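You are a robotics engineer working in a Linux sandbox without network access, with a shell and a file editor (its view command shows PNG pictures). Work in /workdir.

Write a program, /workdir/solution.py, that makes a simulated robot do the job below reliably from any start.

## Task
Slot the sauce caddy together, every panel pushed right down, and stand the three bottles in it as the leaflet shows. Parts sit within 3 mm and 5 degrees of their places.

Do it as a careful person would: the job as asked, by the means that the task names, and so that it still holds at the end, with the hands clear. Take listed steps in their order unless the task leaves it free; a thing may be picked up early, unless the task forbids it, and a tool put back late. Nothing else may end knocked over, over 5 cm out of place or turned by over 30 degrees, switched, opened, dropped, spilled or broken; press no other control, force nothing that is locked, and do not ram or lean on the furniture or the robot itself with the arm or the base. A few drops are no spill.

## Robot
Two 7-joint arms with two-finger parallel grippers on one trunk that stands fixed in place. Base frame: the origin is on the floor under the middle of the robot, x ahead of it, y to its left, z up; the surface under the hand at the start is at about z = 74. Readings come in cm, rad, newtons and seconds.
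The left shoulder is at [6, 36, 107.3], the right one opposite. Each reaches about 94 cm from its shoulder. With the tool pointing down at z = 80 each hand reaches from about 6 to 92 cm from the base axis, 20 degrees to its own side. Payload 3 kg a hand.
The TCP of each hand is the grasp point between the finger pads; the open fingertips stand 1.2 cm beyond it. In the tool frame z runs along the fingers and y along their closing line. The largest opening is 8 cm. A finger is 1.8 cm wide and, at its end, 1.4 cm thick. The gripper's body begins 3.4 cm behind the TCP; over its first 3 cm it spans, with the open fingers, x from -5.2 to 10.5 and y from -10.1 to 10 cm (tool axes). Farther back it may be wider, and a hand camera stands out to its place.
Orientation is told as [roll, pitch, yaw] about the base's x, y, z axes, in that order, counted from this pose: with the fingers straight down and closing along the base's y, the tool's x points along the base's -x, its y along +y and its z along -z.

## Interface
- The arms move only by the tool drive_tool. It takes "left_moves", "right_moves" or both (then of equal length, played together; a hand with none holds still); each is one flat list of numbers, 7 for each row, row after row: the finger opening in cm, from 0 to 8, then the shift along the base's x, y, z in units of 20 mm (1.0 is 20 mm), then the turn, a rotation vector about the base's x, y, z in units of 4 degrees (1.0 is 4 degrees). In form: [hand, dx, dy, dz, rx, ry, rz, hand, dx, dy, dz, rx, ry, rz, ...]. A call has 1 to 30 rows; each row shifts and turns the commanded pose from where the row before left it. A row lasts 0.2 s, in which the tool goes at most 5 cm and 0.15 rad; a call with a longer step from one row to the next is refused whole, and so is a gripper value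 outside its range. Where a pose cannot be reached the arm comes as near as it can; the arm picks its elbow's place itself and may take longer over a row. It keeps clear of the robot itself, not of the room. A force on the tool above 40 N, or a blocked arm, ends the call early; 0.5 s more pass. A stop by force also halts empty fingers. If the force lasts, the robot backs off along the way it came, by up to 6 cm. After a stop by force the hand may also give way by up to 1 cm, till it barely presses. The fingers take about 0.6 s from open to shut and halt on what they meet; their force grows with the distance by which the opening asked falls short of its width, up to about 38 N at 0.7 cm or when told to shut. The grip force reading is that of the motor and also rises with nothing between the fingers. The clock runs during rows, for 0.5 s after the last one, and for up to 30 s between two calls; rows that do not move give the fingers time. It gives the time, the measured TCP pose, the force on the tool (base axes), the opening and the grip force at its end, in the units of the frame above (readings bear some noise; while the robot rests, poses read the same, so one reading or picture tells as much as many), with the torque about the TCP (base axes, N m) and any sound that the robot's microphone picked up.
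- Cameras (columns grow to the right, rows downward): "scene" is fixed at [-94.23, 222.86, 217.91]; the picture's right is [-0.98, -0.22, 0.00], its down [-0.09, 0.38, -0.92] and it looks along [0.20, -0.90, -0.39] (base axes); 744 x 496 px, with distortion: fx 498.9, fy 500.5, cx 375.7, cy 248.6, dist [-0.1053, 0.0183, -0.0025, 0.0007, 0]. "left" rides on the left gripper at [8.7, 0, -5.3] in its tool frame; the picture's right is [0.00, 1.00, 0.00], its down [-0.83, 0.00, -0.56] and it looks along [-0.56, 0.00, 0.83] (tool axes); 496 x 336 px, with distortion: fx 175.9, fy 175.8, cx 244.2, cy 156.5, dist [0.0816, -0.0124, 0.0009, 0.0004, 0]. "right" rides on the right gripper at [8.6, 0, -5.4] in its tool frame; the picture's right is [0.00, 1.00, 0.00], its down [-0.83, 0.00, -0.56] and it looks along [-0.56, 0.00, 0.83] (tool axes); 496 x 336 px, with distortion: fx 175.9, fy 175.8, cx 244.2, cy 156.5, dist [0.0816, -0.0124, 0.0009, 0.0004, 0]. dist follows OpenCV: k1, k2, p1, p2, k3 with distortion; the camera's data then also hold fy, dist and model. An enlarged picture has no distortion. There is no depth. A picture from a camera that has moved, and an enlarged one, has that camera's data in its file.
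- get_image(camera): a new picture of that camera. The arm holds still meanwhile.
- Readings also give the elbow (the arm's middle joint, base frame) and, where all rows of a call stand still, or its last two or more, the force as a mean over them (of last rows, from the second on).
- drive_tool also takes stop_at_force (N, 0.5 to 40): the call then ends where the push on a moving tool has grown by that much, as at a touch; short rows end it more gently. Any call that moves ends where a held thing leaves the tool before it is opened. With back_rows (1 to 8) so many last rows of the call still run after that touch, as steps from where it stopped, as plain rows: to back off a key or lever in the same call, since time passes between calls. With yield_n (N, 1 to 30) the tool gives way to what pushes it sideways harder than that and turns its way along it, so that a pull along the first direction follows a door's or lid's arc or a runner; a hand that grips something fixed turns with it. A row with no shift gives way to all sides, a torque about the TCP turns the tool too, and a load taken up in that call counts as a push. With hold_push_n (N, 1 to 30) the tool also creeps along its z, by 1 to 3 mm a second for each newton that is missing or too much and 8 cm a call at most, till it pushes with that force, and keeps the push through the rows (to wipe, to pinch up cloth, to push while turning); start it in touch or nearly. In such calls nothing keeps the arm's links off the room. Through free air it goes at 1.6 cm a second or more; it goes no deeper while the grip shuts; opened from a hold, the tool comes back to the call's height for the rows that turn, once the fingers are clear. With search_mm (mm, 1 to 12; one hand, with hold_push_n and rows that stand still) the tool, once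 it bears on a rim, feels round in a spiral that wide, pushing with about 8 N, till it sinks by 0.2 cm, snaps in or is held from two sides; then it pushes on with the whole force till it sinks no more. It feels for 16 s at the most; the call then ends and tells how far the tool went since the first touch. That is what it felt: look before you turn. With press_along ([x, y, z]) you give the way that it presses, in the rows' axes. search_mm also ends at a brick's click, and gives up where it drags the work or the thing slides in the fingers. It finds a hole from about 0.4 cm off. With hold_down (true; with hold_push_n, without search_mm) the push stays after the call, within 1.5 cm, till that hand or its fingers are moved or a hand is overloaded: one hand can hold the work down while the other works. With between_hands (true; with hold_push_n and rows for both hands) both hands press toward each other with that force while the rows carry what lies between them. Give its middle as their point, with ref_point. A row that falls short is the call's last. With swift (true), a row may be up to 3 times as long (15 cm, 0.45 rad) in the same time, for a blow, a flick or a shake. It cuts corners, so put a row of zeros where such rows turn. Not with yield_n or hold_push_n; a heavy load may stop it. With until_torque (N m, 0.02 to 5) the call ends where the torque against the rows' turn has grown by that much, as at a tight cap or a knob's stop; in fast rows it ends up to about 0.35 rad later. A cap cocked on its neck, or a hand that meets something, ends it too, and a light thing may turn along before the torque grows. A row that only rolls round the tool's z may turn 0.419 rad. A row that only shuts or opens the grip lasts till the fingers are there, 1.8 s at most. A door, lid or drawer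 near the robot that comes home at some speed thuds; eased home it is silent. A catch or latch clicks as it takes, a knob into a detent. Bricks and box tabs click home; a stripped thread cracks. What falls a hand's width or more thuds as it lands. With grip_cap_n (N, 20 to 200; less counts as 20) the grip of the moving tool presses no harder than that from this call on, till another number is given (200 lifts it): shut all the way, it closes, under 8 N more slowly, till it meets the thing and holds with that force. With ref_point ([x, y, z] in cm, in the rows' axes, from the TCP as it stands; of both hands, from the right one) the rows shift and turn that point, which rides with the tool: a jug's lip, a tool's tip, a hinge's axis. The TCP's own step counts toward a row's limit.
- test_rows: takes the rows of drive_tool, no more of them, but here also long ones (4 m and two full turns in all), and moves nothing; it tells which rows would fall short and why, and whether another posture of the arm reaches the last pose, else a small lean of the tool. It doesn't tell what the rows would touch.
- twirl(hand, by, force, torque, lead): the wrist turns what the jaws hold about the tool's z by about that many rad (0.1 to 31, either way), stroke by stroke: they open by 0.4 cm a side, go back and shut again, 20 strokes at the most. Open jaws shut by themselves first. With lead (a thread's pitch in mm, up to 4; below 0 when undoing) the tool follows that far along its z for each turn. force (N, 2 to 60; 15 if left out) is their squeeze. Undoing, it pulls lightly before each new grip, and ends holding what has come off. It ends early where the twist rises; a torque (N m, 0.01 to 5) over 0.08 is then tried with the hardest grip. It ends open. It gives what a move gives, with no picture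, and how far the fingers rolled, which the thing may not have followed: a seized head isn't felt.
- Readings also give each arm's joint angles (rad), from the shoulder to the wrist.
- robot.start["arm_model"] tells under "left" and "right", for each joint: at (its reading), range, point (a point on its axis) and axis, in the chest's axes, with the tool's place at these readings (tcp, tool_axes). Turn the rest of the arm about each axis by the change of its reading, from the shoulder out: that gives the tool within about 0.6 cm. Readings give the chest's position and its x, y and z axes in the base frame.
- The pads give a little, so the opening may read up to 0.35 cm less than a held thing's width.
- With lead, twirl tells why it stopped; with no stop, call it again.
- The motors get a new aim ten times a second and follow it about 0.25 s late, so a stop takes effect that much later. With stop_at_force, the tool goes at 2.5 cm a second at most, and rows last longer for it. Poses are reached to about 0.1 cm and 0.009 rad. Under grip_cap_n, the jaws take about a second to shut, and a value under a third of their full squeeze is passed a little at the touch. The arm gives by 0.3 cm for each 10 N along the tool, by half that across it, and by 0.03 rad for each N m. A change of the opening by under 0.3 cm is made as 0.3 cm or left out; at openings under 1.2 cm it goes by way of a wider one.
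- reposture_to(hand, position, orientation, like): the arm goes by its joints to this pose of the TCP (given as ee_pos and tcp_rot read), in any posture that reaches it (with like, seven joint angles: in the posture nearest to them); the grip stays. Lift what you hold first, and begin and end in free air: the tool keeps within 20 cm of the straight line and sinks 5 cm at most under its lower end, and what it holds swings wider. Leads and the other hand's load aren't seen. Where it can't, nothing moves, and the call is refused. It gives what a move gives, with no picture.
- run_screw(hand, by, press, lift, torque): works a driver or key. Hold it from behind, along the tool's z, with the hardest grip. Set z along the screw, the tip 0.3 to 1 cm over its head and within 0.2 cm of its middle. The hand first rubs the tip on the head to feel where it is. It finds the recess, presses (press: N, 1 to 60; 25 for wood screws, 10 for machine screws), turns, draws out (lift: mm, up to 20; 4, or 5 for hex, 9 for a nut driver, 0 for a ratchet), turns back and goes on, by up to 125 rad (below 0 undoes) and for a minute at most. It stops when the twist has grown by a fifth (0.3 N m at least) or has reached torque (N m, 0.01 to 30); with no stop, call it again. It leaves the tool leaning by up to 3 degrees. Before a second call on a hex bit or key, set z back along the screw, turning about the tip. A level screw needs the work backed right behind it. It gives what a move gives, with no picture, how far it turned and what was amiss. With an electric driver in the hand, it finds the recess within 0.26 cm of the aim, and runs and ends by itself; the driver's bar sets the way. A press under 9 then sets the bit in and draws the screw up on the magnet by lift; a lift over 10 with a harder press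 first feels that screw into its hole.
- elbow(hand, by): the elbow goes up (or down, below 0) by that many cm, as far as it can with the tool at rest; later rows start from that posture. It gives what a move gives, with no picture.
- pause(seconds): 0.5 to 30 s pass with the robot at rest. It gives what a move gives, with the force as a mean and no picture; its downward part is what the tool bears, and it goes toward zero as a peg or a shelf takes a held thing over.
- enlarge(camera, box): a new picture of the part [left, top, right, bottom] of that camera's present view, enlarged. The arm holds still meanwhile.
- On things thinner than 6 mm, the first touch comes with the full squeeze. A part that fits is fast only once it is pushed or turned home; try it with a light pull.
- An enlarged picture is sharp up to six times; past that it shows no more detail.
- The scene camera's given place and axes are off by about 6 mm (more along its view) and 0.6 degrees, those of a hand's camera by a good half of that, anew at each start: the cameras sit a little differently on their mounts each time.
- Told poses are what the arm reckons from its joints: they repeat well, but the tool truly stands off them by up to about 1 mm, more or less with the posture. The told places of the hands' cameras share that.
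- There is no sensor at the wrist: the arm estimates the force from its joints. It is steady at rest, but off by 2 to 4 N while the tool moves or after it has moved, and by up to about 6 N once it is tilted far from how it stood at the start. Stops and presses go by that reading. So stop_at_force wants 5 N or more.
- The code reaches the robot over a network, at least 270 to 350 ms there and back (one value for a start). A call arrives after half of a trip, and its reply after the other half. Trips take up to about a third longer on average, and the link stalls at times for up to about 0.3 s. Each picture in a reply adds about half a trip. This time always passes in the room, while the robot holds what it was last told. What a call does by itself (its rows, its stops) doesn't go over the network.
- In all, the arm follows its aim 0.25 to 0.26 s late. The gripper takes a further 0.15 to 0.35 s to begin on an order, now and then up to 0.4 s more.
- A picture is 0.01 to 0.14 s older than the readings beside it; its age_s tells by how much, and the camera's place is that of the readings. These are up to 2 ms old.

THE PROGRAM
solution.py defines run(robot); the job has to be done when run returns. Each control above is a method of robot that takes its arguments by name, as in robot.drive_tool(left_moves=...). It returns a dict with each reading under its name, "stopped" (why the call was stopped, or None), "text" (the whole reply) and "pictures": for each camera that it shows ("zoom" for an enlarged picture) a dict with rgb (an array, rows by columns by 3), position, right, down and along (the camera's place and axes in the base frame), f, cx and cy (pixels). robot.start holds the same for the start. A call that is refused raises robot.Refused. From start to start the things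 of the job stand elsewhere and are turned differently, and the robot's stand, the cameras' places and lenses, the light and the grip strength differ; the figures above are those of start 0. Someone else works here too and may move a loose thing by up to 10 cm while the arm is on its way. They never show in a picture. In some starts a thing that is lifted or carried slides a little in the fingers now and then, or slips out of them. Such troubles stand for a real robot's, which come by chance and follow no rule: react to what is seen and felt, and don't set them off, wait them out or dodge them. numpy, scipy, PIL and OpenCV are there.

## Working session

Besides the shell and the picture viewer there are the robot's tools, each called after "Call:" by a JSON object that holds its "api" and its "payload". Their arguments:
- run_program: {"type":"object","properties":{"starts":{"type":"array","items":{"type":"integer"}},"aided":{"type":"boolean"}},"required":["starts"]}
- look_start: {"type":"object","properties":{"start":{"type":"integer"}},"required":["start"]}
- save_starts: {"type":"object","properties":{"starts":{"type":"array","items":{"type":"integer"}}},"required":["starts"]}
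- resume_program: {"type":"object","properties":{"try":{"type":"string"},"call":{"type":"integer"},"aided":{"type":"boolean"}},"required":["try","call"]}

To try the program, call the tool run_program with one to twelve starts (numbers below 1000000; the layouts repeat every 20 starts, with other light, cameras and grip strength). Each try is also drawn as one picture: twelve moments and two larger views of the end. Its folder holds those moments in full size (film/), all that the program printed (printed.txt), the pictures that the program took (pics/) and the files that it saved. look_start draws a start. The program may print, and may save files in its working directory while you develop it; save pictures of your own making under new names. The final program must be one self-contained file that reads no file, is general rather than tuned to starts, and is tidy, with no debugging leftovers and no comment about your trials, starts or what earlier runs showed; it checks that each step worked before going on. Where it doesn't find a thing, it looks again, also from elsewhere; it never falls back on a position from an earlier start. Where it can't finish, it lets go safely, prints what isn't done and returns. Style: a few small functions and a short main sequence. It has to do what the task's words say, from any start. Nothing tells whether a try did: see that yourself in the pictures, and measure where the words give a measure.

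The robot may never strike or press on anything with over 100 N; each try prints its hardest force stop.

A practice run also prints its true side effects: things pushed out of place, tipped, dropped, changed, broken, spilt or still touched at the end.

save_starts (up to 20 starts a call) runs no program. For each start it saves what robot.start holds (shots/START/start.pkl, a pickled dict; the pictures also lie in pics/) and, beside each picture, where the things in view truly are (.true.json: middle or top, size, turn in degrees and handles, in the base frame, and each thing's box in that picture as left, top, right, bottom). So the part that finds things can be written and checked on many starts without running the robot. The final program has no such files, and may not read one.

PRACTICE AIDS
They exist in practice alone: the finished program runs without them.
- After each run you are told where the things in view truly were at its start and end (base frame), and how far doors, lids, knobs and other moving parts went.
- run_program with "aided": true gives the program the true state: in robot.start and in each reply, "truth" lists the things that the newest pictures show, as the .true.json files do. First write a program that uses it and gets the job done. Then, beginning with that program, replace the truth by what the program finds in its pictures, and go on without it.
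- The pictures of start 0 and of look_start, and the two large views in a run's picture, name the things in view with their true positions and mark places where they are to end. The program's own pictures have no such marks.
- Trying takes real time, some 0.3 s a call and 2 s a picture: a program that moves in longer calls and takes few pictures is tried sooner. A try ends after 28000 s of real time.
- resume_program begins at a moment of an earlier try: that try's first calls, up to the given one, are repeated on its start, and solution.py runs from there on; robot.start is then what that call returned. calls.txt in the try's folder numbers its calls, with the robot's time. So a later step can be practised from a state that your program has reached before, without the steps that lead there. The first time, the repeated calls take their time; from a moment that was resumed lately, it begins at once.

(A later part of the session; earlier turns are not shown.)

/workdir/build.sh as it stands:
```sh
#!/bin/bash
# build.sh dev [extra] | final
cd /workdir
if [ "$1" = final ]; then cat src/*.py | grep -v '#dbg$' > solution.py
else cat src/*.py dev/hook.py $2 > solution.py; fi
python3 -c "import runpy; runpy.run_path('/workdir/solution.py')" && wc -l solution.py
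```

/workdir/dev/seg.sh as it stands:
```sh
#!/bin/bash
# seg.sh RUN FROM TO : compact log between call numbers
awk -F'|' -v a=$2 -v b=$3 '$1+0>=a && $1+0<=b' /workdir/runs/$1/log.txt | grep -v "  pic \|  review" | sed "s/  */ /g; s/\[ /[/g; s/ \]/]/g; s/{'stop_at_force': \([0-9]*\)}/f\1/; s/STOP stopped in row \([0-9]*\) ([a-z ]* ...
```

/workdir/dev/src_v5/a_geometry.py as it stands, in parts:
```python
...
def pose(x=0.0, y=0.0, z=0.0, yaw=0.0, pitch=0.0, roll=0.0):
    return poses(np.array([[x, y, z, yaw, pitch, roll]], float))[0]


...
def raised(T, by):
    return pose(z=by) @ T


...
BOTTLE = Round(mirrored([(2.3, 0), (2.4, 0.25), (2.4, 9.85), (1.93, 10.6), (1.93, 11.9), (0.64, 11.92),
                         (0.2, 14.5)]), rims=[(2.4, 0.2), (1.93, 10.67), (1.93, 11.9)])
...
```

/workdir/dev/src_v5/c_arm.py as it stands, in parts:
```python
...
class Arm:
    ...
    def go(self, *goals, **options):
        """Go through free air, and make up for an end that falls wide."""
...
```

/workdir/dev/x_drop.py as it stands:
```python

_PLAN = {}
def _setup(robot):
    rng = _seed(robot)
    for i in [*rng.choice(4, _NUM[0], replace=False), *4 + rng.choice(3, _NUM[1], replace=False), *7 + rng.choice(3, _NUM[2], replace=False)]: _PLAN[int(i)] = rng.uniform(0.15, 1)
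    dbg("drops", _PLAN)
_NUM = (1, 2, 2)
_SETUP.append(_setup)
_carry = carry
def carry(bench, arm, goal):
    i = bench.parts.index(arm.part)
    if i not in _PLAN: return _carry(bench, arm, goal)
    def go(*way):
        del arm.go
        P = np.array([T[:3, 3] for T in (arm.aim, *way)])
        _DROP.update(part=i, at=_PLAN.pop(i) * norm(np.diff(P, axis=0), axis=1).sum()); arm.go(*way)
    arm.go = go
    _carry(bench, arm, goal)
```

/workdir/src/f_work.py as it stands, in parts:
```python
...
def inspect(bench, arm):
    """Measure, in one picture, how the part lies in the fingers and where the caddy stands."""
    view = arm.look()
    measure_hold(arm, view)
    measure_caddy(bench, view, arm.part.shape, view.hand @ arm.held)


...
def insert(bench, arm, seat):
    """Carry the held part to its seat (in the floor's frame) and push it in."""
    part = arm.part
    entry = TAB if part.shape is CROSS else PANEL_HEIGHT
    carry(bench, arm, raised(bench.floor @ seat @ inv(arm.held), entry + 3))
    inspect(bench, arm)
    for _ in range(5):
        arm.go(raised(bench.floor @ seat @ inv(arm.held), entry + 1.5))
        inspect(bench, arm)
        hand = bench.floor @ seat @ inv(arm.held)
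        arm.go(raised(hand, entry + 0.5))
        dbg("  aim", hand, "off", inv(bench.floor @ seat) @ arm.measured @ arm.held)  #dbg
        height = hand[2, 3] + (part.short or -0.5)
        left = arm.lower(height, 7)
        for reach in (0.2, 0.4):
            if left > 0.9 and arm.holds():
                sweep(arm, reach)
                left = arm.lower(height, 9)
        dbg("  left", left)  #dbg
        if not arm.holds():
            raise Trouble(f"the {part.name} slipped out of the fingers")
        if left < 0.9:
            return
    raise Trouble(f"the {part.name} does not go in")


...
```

```bash
cd /workdir; grep -n "40 N" runs/038_start62/log.txt | cut -c1-200; dev/seg.sh 038_start62 18 79 170 | grep -v "  floor\|carry" | head -70
```

```text
18|1404 floor [57. 8.96 74.62 -2.57 -0. 0.] 0.71
18|1404 search side rail [55.69 -19.29 75.05 76.49 -0.05 72.47] 0.77 False [0.77 0.53 0.51 0.34 0.34] [0.01 0.01 0.11] t73
19|1439 r 17 [44.04 -49.97 107.95] [0.17 0.11 0.] F [-0.2, -0.3, 0.2] w 1.22 0.0 
20|1439 plan side rail left 18.84 grip [-8. -0.16 2.83 0. -0. 80.] pick [60.13 -12.13 76.06 -103.51 0.05 7.53] place [55.62 2.27 99.37 -168.26 -9.75 39.17] 50 50
21|1446 l 21 [58.8 -11.81 93.39] [-103.53 -0.11 7.51] F [-0.3, -1.1, -0.7] w 6.92 0.0 
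22|1446 pick view [55.87 -19.25 75.27 -103.25 0.3 -74.16] 0.87 true [-0.19 -0.02 -0.04] t73
23|1449 l 5 [59.77 -11.94 80.47] [-103.48 0.29 6.02] F [1.5, -0.9, -0.1] w 6.92 0.0 
24|1449 pick view [55.87 -19.32 75.14 -103.23 -0.05 -73.19] 0.87 true [-0.18 0.03 0.05] t73
25|1452 l 5 f8 [60.06 -12.13 77.13] [-103.53 -0.11 6.82] F [-1.2, -2.9, -0.4] w 6.92 0.1 
26|1454 l 6 f6 [60.29 -12.11 76.16] [-103.42 -0.11 6.82] F [0.6, -1.5, -0.9] w 6.92 0.0 
27|1456 l 4 [60.28 -12.11 76.09] [-103.53 0. 6.82] F [-0.7, -2.1, 0.6] w 5.47 30.4 
28|1458 l 2 [60.24 -12.12 79.11] [-103.53 0. 6.82] F [0.1, -2.4, -2.5] w 5.47 29.9 
29|1458 held [8.16 -2.76 -0.62 -0.18 -0.19 -79.38] 0.63 true [-0.06 0.12 -0.01] t73 19
29|1458 seat inf
30|1462 l 5 [60.21 -12.1 93.18] [-103.53 0. 6.7] F [0.2, -3.9, -0.9] w 5.47 30.0 
31|1462 held [8.16 -2.75 -0.62 -0.18 -0.19 -79.37] 0.69 true [-0.11 0.1 0.04] t73 0
33|1468 l 16 [55.66 2.29 99.41] [-167.99 -10.03 38.73] F [0.2, -4.2, -3.6] w 5.47 30.3 
34|1468 meeting 13.12 [55.7 2.27 99.32 -168.06 -9.8 38.82] [40.3 -2.27 103.47 2. -1.67 39.81] [8.3 -0. 4.7 180. -15. 0.]
35|1468 held [8.16 -2.75 -0.63 -0.06 -0.19 -79.36] 0.67 true [-0.08 0.06 -0.07] t42 0
36|1474 r 14 [40.63 -8.68 111.31] [2.12 -1.2 39.94] F [0.8, -2.7, -0.6] w 2.58 0.1 
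37|1474 pick view [47.25 2.53 98.32 -168.02 -9.7 -40.87] 0.96 true [-0.08 -0.21 0.29] t42
38|1476 r 3 [40.68 -4.78 106.44] [2.18 -1.72 39.99] F [1.1, -2.8, -0.2] w 2.58 0.1 
39|1476 pick view [47.3 2.69 98.13 -167.93 -9.95 -40.8] 0.94 true [-0.14 -0.38 0.48] t42
40|1479 r 4 f8 [40.6 -2.59 103.88] [2.18 -1.72 39.99] F [1.0, -0.4, -0.5] w 2.58 0.0 
41|1481 r 6 f6 [40.52 -1.92 103.06] [2.58 -1.72 40.11] F [0.8, -2.3, 0.3] w 2.58 0.1 
42|1483 r 4 [40.52 -1.92 103.06] [2.58 -1.72 39.99] F [0.8, -2.3, 0.6] w 0.61 29.7 
43|1485 l 4 [55.64 2.29 99.4] [-167.99 -9.91 39.19] F [-0.7, -5.0, -1.8] w 6.69 0.1 
44|1487 l 3 [55.59 4.87 102.43] [-167.88 -9.85 38.73] F [-0.8, -3.7, -3.0] w 6.69 0.1 
45|1488 l 2 [55.58 8.72 106.99] [-167.88 -9.85 38.73] F [-2.1, -4.2, -4.5] w 6.69 0.0 
46|1488 held [6.85 -0.05 -6.24 179.89 -15.01 -0.] 0.61 true [-0.22 -0.08 0.2] t42 0
47|1496 l 30 [43.88 50.12 107.92] [0.11 0. 0.] F [0.0, -3.1, -1.3] w 6.69 0.0 
47|1496 seat 3.48
49|1500 r 9 [48.43 3.21 90.26] [-2.46 -14.78 0.17] F [-0.4, -1.3, 0.1] w 0.61 30.2 
50|1500 held [6.84 -0.05 -6.28 179.93 -15.01 0.03] 0.66 true [-0.23 0.11 0.15] t0 0
50|1500 floor [56.98 8.95 74.62 -2.49 -0. 0.] 0.81
51|1504 r 2 [48.45 3.14 86.69] [-2.46 -14.78 0.17] F [0.5, -1.5, 1.0] w 0.61 30.0 
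52|1504 held [6.85 -0.05 -6.26 179.92 -15.01 0.03] 0.68 true [-0.27 0.05 0.07] t0 0
52|1504 floor [56.98 8.94 74.66 -2.51 -0. 0.] 0.78
53|1507 r 1 [48.45 3.16 85.74] [-2.46 -14.78 0.17] F [-0.5, -1.3, 1.6] w 0.61 30.2 
53|1507 aim [48.48 3.15 79.63 -2.44 -15.01 0.01] off [0.05 -0.03 6.08 0.02 -0.23 -0.15]
54|1510 r 17 f7 [48.43 3.19 82.37] [-2.46 -14.78 0.11] F [-0.7, -1.3, 0.6] w 0.61 29.2 TOUCH12
55|1514 r 17 [48.43 3.14 82.36] [-2.46 -14.9 0.17] F [-0.8, -2.3, 7.4] w 0.61 30.4 
56|1516 r 8 f9 [48.43 3.16 82.37] [-2.46 -14.78 0.11] F [-0.2, -2.0, 0.7] w 0.61 30.1 TOUCH5
57|1523 r 29 [48.46 3.09 82.35] [-2.41 -14.78 0.11] F [0.1, -4.8, 6.8] w 0.61 30.1 
58|1524 r 8 f9 [48.49 3.13 82.36] [-2.52 -14.78 0.11] F [-0.7, -1.9, 1.0] w 0.61 30.0 TOUCH4
58|1524 left 1.53
59|1526 r 2 [48.36 3.08 86.63] [-2.29 -15.01 -0.29] F [-0.6, -1.2, -0.5] w 0.61 29.7 
60|1526 held [6.85 -0.05 -6.26 179.95 -15.01 0.06] 0.65 true [-0.2 0.08 0.1] t0 0
60|1526 floor [56.97 8.91 74.64 -2.47 -0. 0.] 0.74
61|1529 r 1 [48.4 3.13 85.65] [-2.41 -15.01 -0.23] F [0.2, -1.7, 1.0] w 0.61 30.2 
61|1529 aim [48.48 3.11 79.61 -2.43 -15.01 0.05] off [0.08 0.01 6.04 -0.05 -0. 0.27]
62|1532 r 17 f7 [48.45 3.17 82.38] [-2.41 -15.01 -0.23] F [-0.3, -1.6, 0.6] w 0.61 30.6 TOUCH11
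63|1536 r 17 [48.47 3.15 82.37] [-2.41 -15.01 -0.23] F [0.1, -2.7, 6.3] w 0.61 29.5 
64|1538 r 8 f9 [48.45 3.17 82.38] [-2.29 -15.01 -0.17] F [-0.4, -1.4, 1.1] w 0.61 30.0 TOUCH5
65|1545 r 29 [48.45 3.08 82.35] [-2.29 -15.07 0.] F [1.4, -2.2, 6.7] w 0.61 30.2 
66|1546 r 8 f9 [48.48 3.09 82.27] [-2.29 -15.07 0.] F [0.6, -1.4, 0.8] w 0.61 29.8 TOUCH5
66|1546 left 1.46
67|1548 r 2 [48.41 3.07 86.66] [-2.29 -15.01 0.] F [-0.6, -1.4, -1.4] w 0.61 29.8 
68|1548 held [6.82 -0.06 -6.36 179.91 -15.01 0.08] 0.69 true [-0.24 0.09 0.15] t0 0
68|1548 floor [56.97 8.9 74.68 -2.52 -0. 0.] 0.77
69|1551 r 1 [48.41 3.1 85.94] [-2.29 -15.07 0.] F [0.1, -1.4, 0.5] w 0.61 30.0 
69|1551 aim [48.47 3.11 79.76 -2.45 -15.01 0.06] off [0.06 -0. 6.19 0.14 0.06 0.06]
70|1556 r 17 f7 [48.52 3.09 81.07] [-2.41 -15.53 0.11] F [3.9, -0.4, 2.4] w 0.61 30.6 
70|1556 left 0.11
71|1557 r 4 [48.41 3.17 80.98] [-2.29 -15.01 -0.06] F [0.6, -1.0, 1.1] w 1.79 0.1 
72|1559 r 3 [47.29 3.18 84.84] [-2.29 -15.01 -0.06] F [0.7, -0.6, -0.8] w 1.79 0.0 
73|1561 r 4 [47.31 3.18 84.85] [-2.29 -15.01 -0.06] F [0.6, -0.6, -0.7] w 0.0 23.4 
74|1564 r 12 [66.8 2.2 84.2] [-2.29 0. -0.23] F [0.1, -0.4, 0.3] w 0.0 23.2 
75|1568 r 12 f14 [66.88 2.25 82.25] [-2.29 -0.11 0.] F [-0.2, -0.9, 0.1] w 0.0 23.7 TOUCH12
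76|1568 r 1 [66.8 2.28 84.1] [-2.81 0. -0.11] F [0.6, -0.6, -1.1] w 0.0 23.5 
```

```bash
cd /workdir; dev/seg.sh 039_start63 15 198 170 | grep -v "^[0-9]*|[0-9]* [lr] \|  floor\| shift\|carry" | head -50; ls runs | tail -5
```

```text
18|1427 floor [65.9 -1.84 74.62 -88.89 -0. 0.] 0.75
18|1427 leaflet [83.02 -7. 74.36 -92.48 0.63 -29.81] 0.71
18|1427 search mayonnaise bottle NOT FOUND [0.44 0.42 0.39 0.38 0.36]
37|1470 floor [66.08 -1.77 74.72 -88.92 -0. 0.] 0.68
37|1470 search mayonnaise bottle NOT FOUND [0.55 0.53 0.52 0.42 0.38]
57|1512 floor [65.88 -1.87 74.64 -88.86 -0. 0.] 0.77
57|1512 search mayonnaise bottle NOT FOUND [0.47 0.45 0.44 0.44 0.41]
75|1550 floor [65.93 -1.85 74.64 -88.95 -0. 0.] 0.77
75|1550 search mayonnaise bottle NOT FOUND [0.54 0.44 0.4 0.38 0.37]
93|1588 floor [65.92 -1.88 74.58 -88.91 -0. 0.] 0.75
93|1588 search mayonnaise bottle [80.4 16.11 76.3 11.05 87.39 101.4] 0.72 False [0.72 0.71 0.54 0.43 0.39] [-0.05 0.04 0.17] t90
93|1588 drag left [80.56 10.6 79.85 -30. -0. 0.] [-3.07 15.7 0.]
95|1616 repos r 0 {'hand': 'right', 'position': [np.float64(44.0), np.float64(-50.0), np.float64(108.04643623450413)], 'like': [0, -0.5, 0, 2.4, 0, 1, 0], 'orientation': 
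128|1664 floor [66.06 -1.77 74.72 -88.8 -0. 0.] 0.7
128|1664 search mayonnaise bottle [77.36 31.78 76.56 14.96 87.06 104.8] 0.76 False [0.76 0.75 0.55 0.46 0.46] [-0.09 -0.03 -0.06] t90
129|1664 plan mayonnaise bottle left 20.59 grip [0. 0. 11.8 0. 60. 0.] pick [77.4 19.98 76.4 91.84 -30.71 -3.31] place [68.85 26.83 86.77 -92.32 60. 0.] 25 1
131|1685 pick view [76.48 32. 76.55 -143.29 -85.42 -123.04] 0.53 true [0.34 -0.27 0.16] t90
133|1687 pick view [77.42 31.74 76.53 -179.39 -84.51 -90.97] 0.67 true [-0.07 0.01 -0.12] t90
137|1696 TROUBLE the fingers did not close on the mayonnaise bottle
137|1696 ===== mayonnaise bottle
158|1721 floor [66.07 -1.78 74.73 -88.82 -0. 0.] 0.7
158|1721 search mayonnaise bottle [77.39 31.8 76.55 102.83 89.13 -168.05] 0.74 False [0.74 0.73 0.73 0.51 0.34] [-0.1 -0.05 -0.04] t90
159|1721 plan mayonnaise bottle left 10.74 grip [-0.5 0. 2. 0. -90. 0.] pick [77.42 29.8 77.02 -89.11 0.85 -0.18] place [48. 3.69 98.21 -90. -45. 0.] 21 12
161|1743 pick view [77.34 32.11 76.32 -126.05 87.81 -36.38] 0.81 true [0.02 -0.37 -0.15] t90
164|1747 pick view [77.32 32.12 76.3 -99.2 88.29 -9.7] 0.67 true [0.02 -0.37 -0.12] t90
169|1755 held [-1.97 -0.02 -0.41 176.37 89.91 176.05] 0.31 true [-0.02 -0.4 -0.1] t90 0
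169|1755 seat inf
171|1758 held [-1.97 -0.05 -0.43 -167.47 89.91 -168.2] 0.38 true [-0.08 -0.43 -0.05] t90 0
174|1763 meeting 7.19 [48.01 3.68 98.17 -91.03 -45.04 0.73] [47.99 -3.68 104.92 89.97 -45.04 0.02] [0. 0. 11.95 180. -0. 0.]
175|1763 held [-1.96 0.01 -0.42 -150.85 89.9 -151.53] 0.36 true [-0.1 -0.34 0.15] t47 0
177|1770 pick view [47.24 3.9 96.67 -91.89 45.31 -5.35] 0.79 true [0.26 0.75 -0.15] t47
179|1772 pick view [48. 4.89 96.48 -91.47 46.93 -0.78] 0.7 true [0.04 -0.1 0.17] t47
186|1783 held [-0.04 0. -11.96 -179.98 -0.17 -0.05] 0.66 true [0.09 -0.14 0.06] t46 0
187|1790 seat 0.57
190|1793 held [-0.04 -0.01 -11.95 179.69 -0.17 -0.04] 0.68 true [0.02 -0.07 0.19] t0 0
190|1793 floor [65.96 -1.89 74.66 -88.89 -0. 0.] 0.7
192|1798 held [-0.04 -0.01 -11.96 -179.82 -0.17 0.01] 0.69 true [0.02 -0.07 0.22] t0 0
192|1798 floor [65.94 -1.9 74.64 -88.94 -0. 0.] 0.73
193|1802 aim [62.95 -8.75 87.29 90.88 -0.17 0.01] off [-0.06 0.08 6.13 0.11 0.12 0.01]
194|1807 left 0.33
198|1812 floor [65.96 -1.9 74.65 -88.98 -0. 0.] 0.73
198|1812 bottle [6.96 -2.99 0.69 -0. -0. 0.] 0.86 0.19 [0.01 0.11 0.01] t0
198|1812 real 370 s cpu 135 s
035_start67
036_start64
037_start66
038_start62
039_start63
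```

```bash
cd /workdir; python3 - <<'E'
def sub(f,a,b):
    s=open(f).read(); assert s.count(a)==1,(f,a,s.count(a)); open(f,'w').write(s.replace(a,b))
f='src/f_work.py'
sub(f,'''    """Carry the held part to its seat (in the floor's frame) and push it in."""''','''    """Carry the held part to its seat (in the floor's frame) and push it in, a little to one end if it jams."""''')
sub(f,'''    for _ in range(5):
        arm.go(raised(bench.floor @ seat @ inv(arm.held), entry + 1.5))
        inspect(bench, arm)
        hand = bench.floor @ seat @ inv(arm.held)
''','''    for nudge in (0, 0.2, -0.2, 0, 0.4, -0.4):
        arm.go(raised(bench.floor @ seat @ inv(arm.held), entry + 1.5))
        inspect(bench, arm)
        hand = bench.floor @ seat @ pose(nudge * (part.shape is not BOTTLE)) @ inv(arm.held)
''')
E
cp -r src dev/src_v6; python3 dev/mkresume.py 3 035_start66:85; ./build.sh dev dev/x_resume.py
```

```text
035_start66 call 397 851.0 s get_image 850.6
1785 solution.py
```

Call:
{"api": "resume_program", "payload": {"try": "035_start66", "call": 397, "aided": true}}

```text
start 66: the program ran to its end; ended at 1209 s after 185 calls; force stops 0; side effects: none; picture: runs/040_start66/film.png
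truly, at the start (base frame, cm): caddy floor middle [69.6, -5.3, 74.7], turned -178.0 degrees; end panel middle [57.4, 33.3, 78.2], turned -97.0 degrees; divider panel middle [56.3, 24.1, 78.2], turned -97.0 degrees; divider panel middle [55.8, 19.6, 78.2], turned -97.0 degrees; end panel middle [56.8, 28.7, 78.2], turned -97.0 degrees; side rail middle [57.1, -29.4, 77.7], turned -101.0 degrees; side rail middle [63.0, -30.6, 77.7], turned -101.0 degrees; handle panel middle [70.9, -32.1, 81.5], turned -101.0 degrees; ketchup bottle middle [70.7, 15.1, 82.1], turned 54.0 degrees; mustard bottle middle [72.9, 34.7, 82.1], turned 89.0 degrees; mayonnaise bottle middle [74.0, 24.4, 82.1], turned -97.0 degrees; caddy divider board middle [63.0, 25.7, 75.4], turned -97.0 degrees; caddy rail board middle [66.9, -31.3, 75.2], turned -101.0 degrees
truly, at the end (base frame, cm): caddy floor middle [68.5, -5.0, 74.7], turned -177.0 degrees; end panel middle [58.3, -5.4, 77.6], turned -177.0 degrees; divider panel middle [65.1, -5.2, 77.6], turned -177.0 degrees; divider panel middle [71.8, -4.9, 77.6], turned -177.0 degrees; end panel middle [78.7, -4.6, 77.6], turned -177.0 degrees; side rail middle [68.8, -11.2, 78.2], turned -178.0 degrees; side rail middle [68.2, 1.2, 78.2], turned -177.0 degrees; handle panel middle [68.5, -5.0, 82.0], turned 2.0 degrees; ketchup bottle middle [75.0, -1.6, 82.6], turned -7.0 degrees; mustard bottle middle [68.4, -1.9, 82.6], turned -1.0 degrees; mayonnaise bottle middle [61.5, -2.2, 82.6], turned -65.0 degrees; pie box front wall middle [65.0, -4.0, 62.1], turned to 0.0 degrees (shut 90.0, open 0.0); caddy divider board middle [63.0, 25.6, 75.4], turned -96.0 degrees; caddy rail board middle [67.0, -31.3, 75.2], turned -101.0 degrees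; sauce caddy leaflet middle [95.3, -13.8, 87.3], turned -93.0 degrees
truly, parts that move: pie box front wall turns from 90 (shut) to 0 (open) degrees: 0 at the start, 0 to 0 on the way, 0 at the end
Setback: no grip on the ketchup bottle leaves the hand room.
Setback: the mustard bottle stands 2 mm off its place.
Setback: the mustard bottle stands 2 mm off its place.
```

```bash
cd /workdir; ./build.sh dev dev/x_drop.py; cat dev/digest.py | head -30
```

```text
1788 solution.py
import sys,re,glob
# one line per part: only what went beyond the plain course
for pat in sys.argv[1:]:
  for f in sorted(glob.glob('/workdir/runs/'+pat+'*/log.txt')):
    print('#####',f.split('/')[-2]); line=''; name=None
    for l in open(f):
        l=re.sub(r'\s+',' ',l.strip()).replace('[ ','[').replace(' ]',']').replace('-0. ','0 ').replace('0. ','0 ')
        tag,_,r=l.partition(' '); c=tag.split('|')[0]
        if r.startswith('====='):
            if r[6:9]!=name: line+=' | '+r[6:9]; name=r[6:9]
        elif r.startswith('drive'):
            if 'left the tool' in r: line+=' SLIP@'+c
            elif 'passed its limit' in r or 'blocked' in r: line+=' FORCE@'+c
        elif r.startswith('MOVED'): line+=' MOVED@%s%s'%(c,re.sub(r"[' ]+",' ',re.sub(r'\.\d*','',r[6:])))
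        elif r.startswith('find_caddy') and name: line+=' fc'+r.split()[-1]
        elif r.startswith('INDUCED'): line+=' DROP@'+c
        elif r.startswith('search'):
            if 'NOT FOUND' in r: line+=' nf'+r.split('[')[1][:4]
            elif name or 1:
                m=re.search(r'\[([^\]]*)\] (\S+) (\S+) \[[^\]]*\] ?(?:\[([^\]]*)\] t(\d+))?',r); p=[float(x) for x in m[1].split()]
                e=max(abs(float(x)) for x in m[4].split()) if m[4] else -1
                line+=' f:%s(%.0f,%.0f,%.0f t%s %s e%.1f%s)'%(r.split()[1][:3],p[0],p[1],p[2],m[5],m[2],e,' seated' if m[3]=='True' else '')
        elif r.startswith('plan'):
            m=re.search(r'(left|right) (\S+) grip',r)
            if float(m[2])>5: line+=' %s%.0f'%(m[1][0],float(m[2]))
        elif r.startswith('held'):
            m=re.search(r'\] (\S+) true (?:\[([^\]]*)\] t\d+|None) (\d+)',r)
            e=max(abs(float(x)) for x in m[2].split()) if m[2] else -1
            if e>.5 or int(m[3])>1: line+=' h@%s(%s e%.1f #%s)'%(c,m[1],e,m[3])
        elif r.startswith('left'):
```

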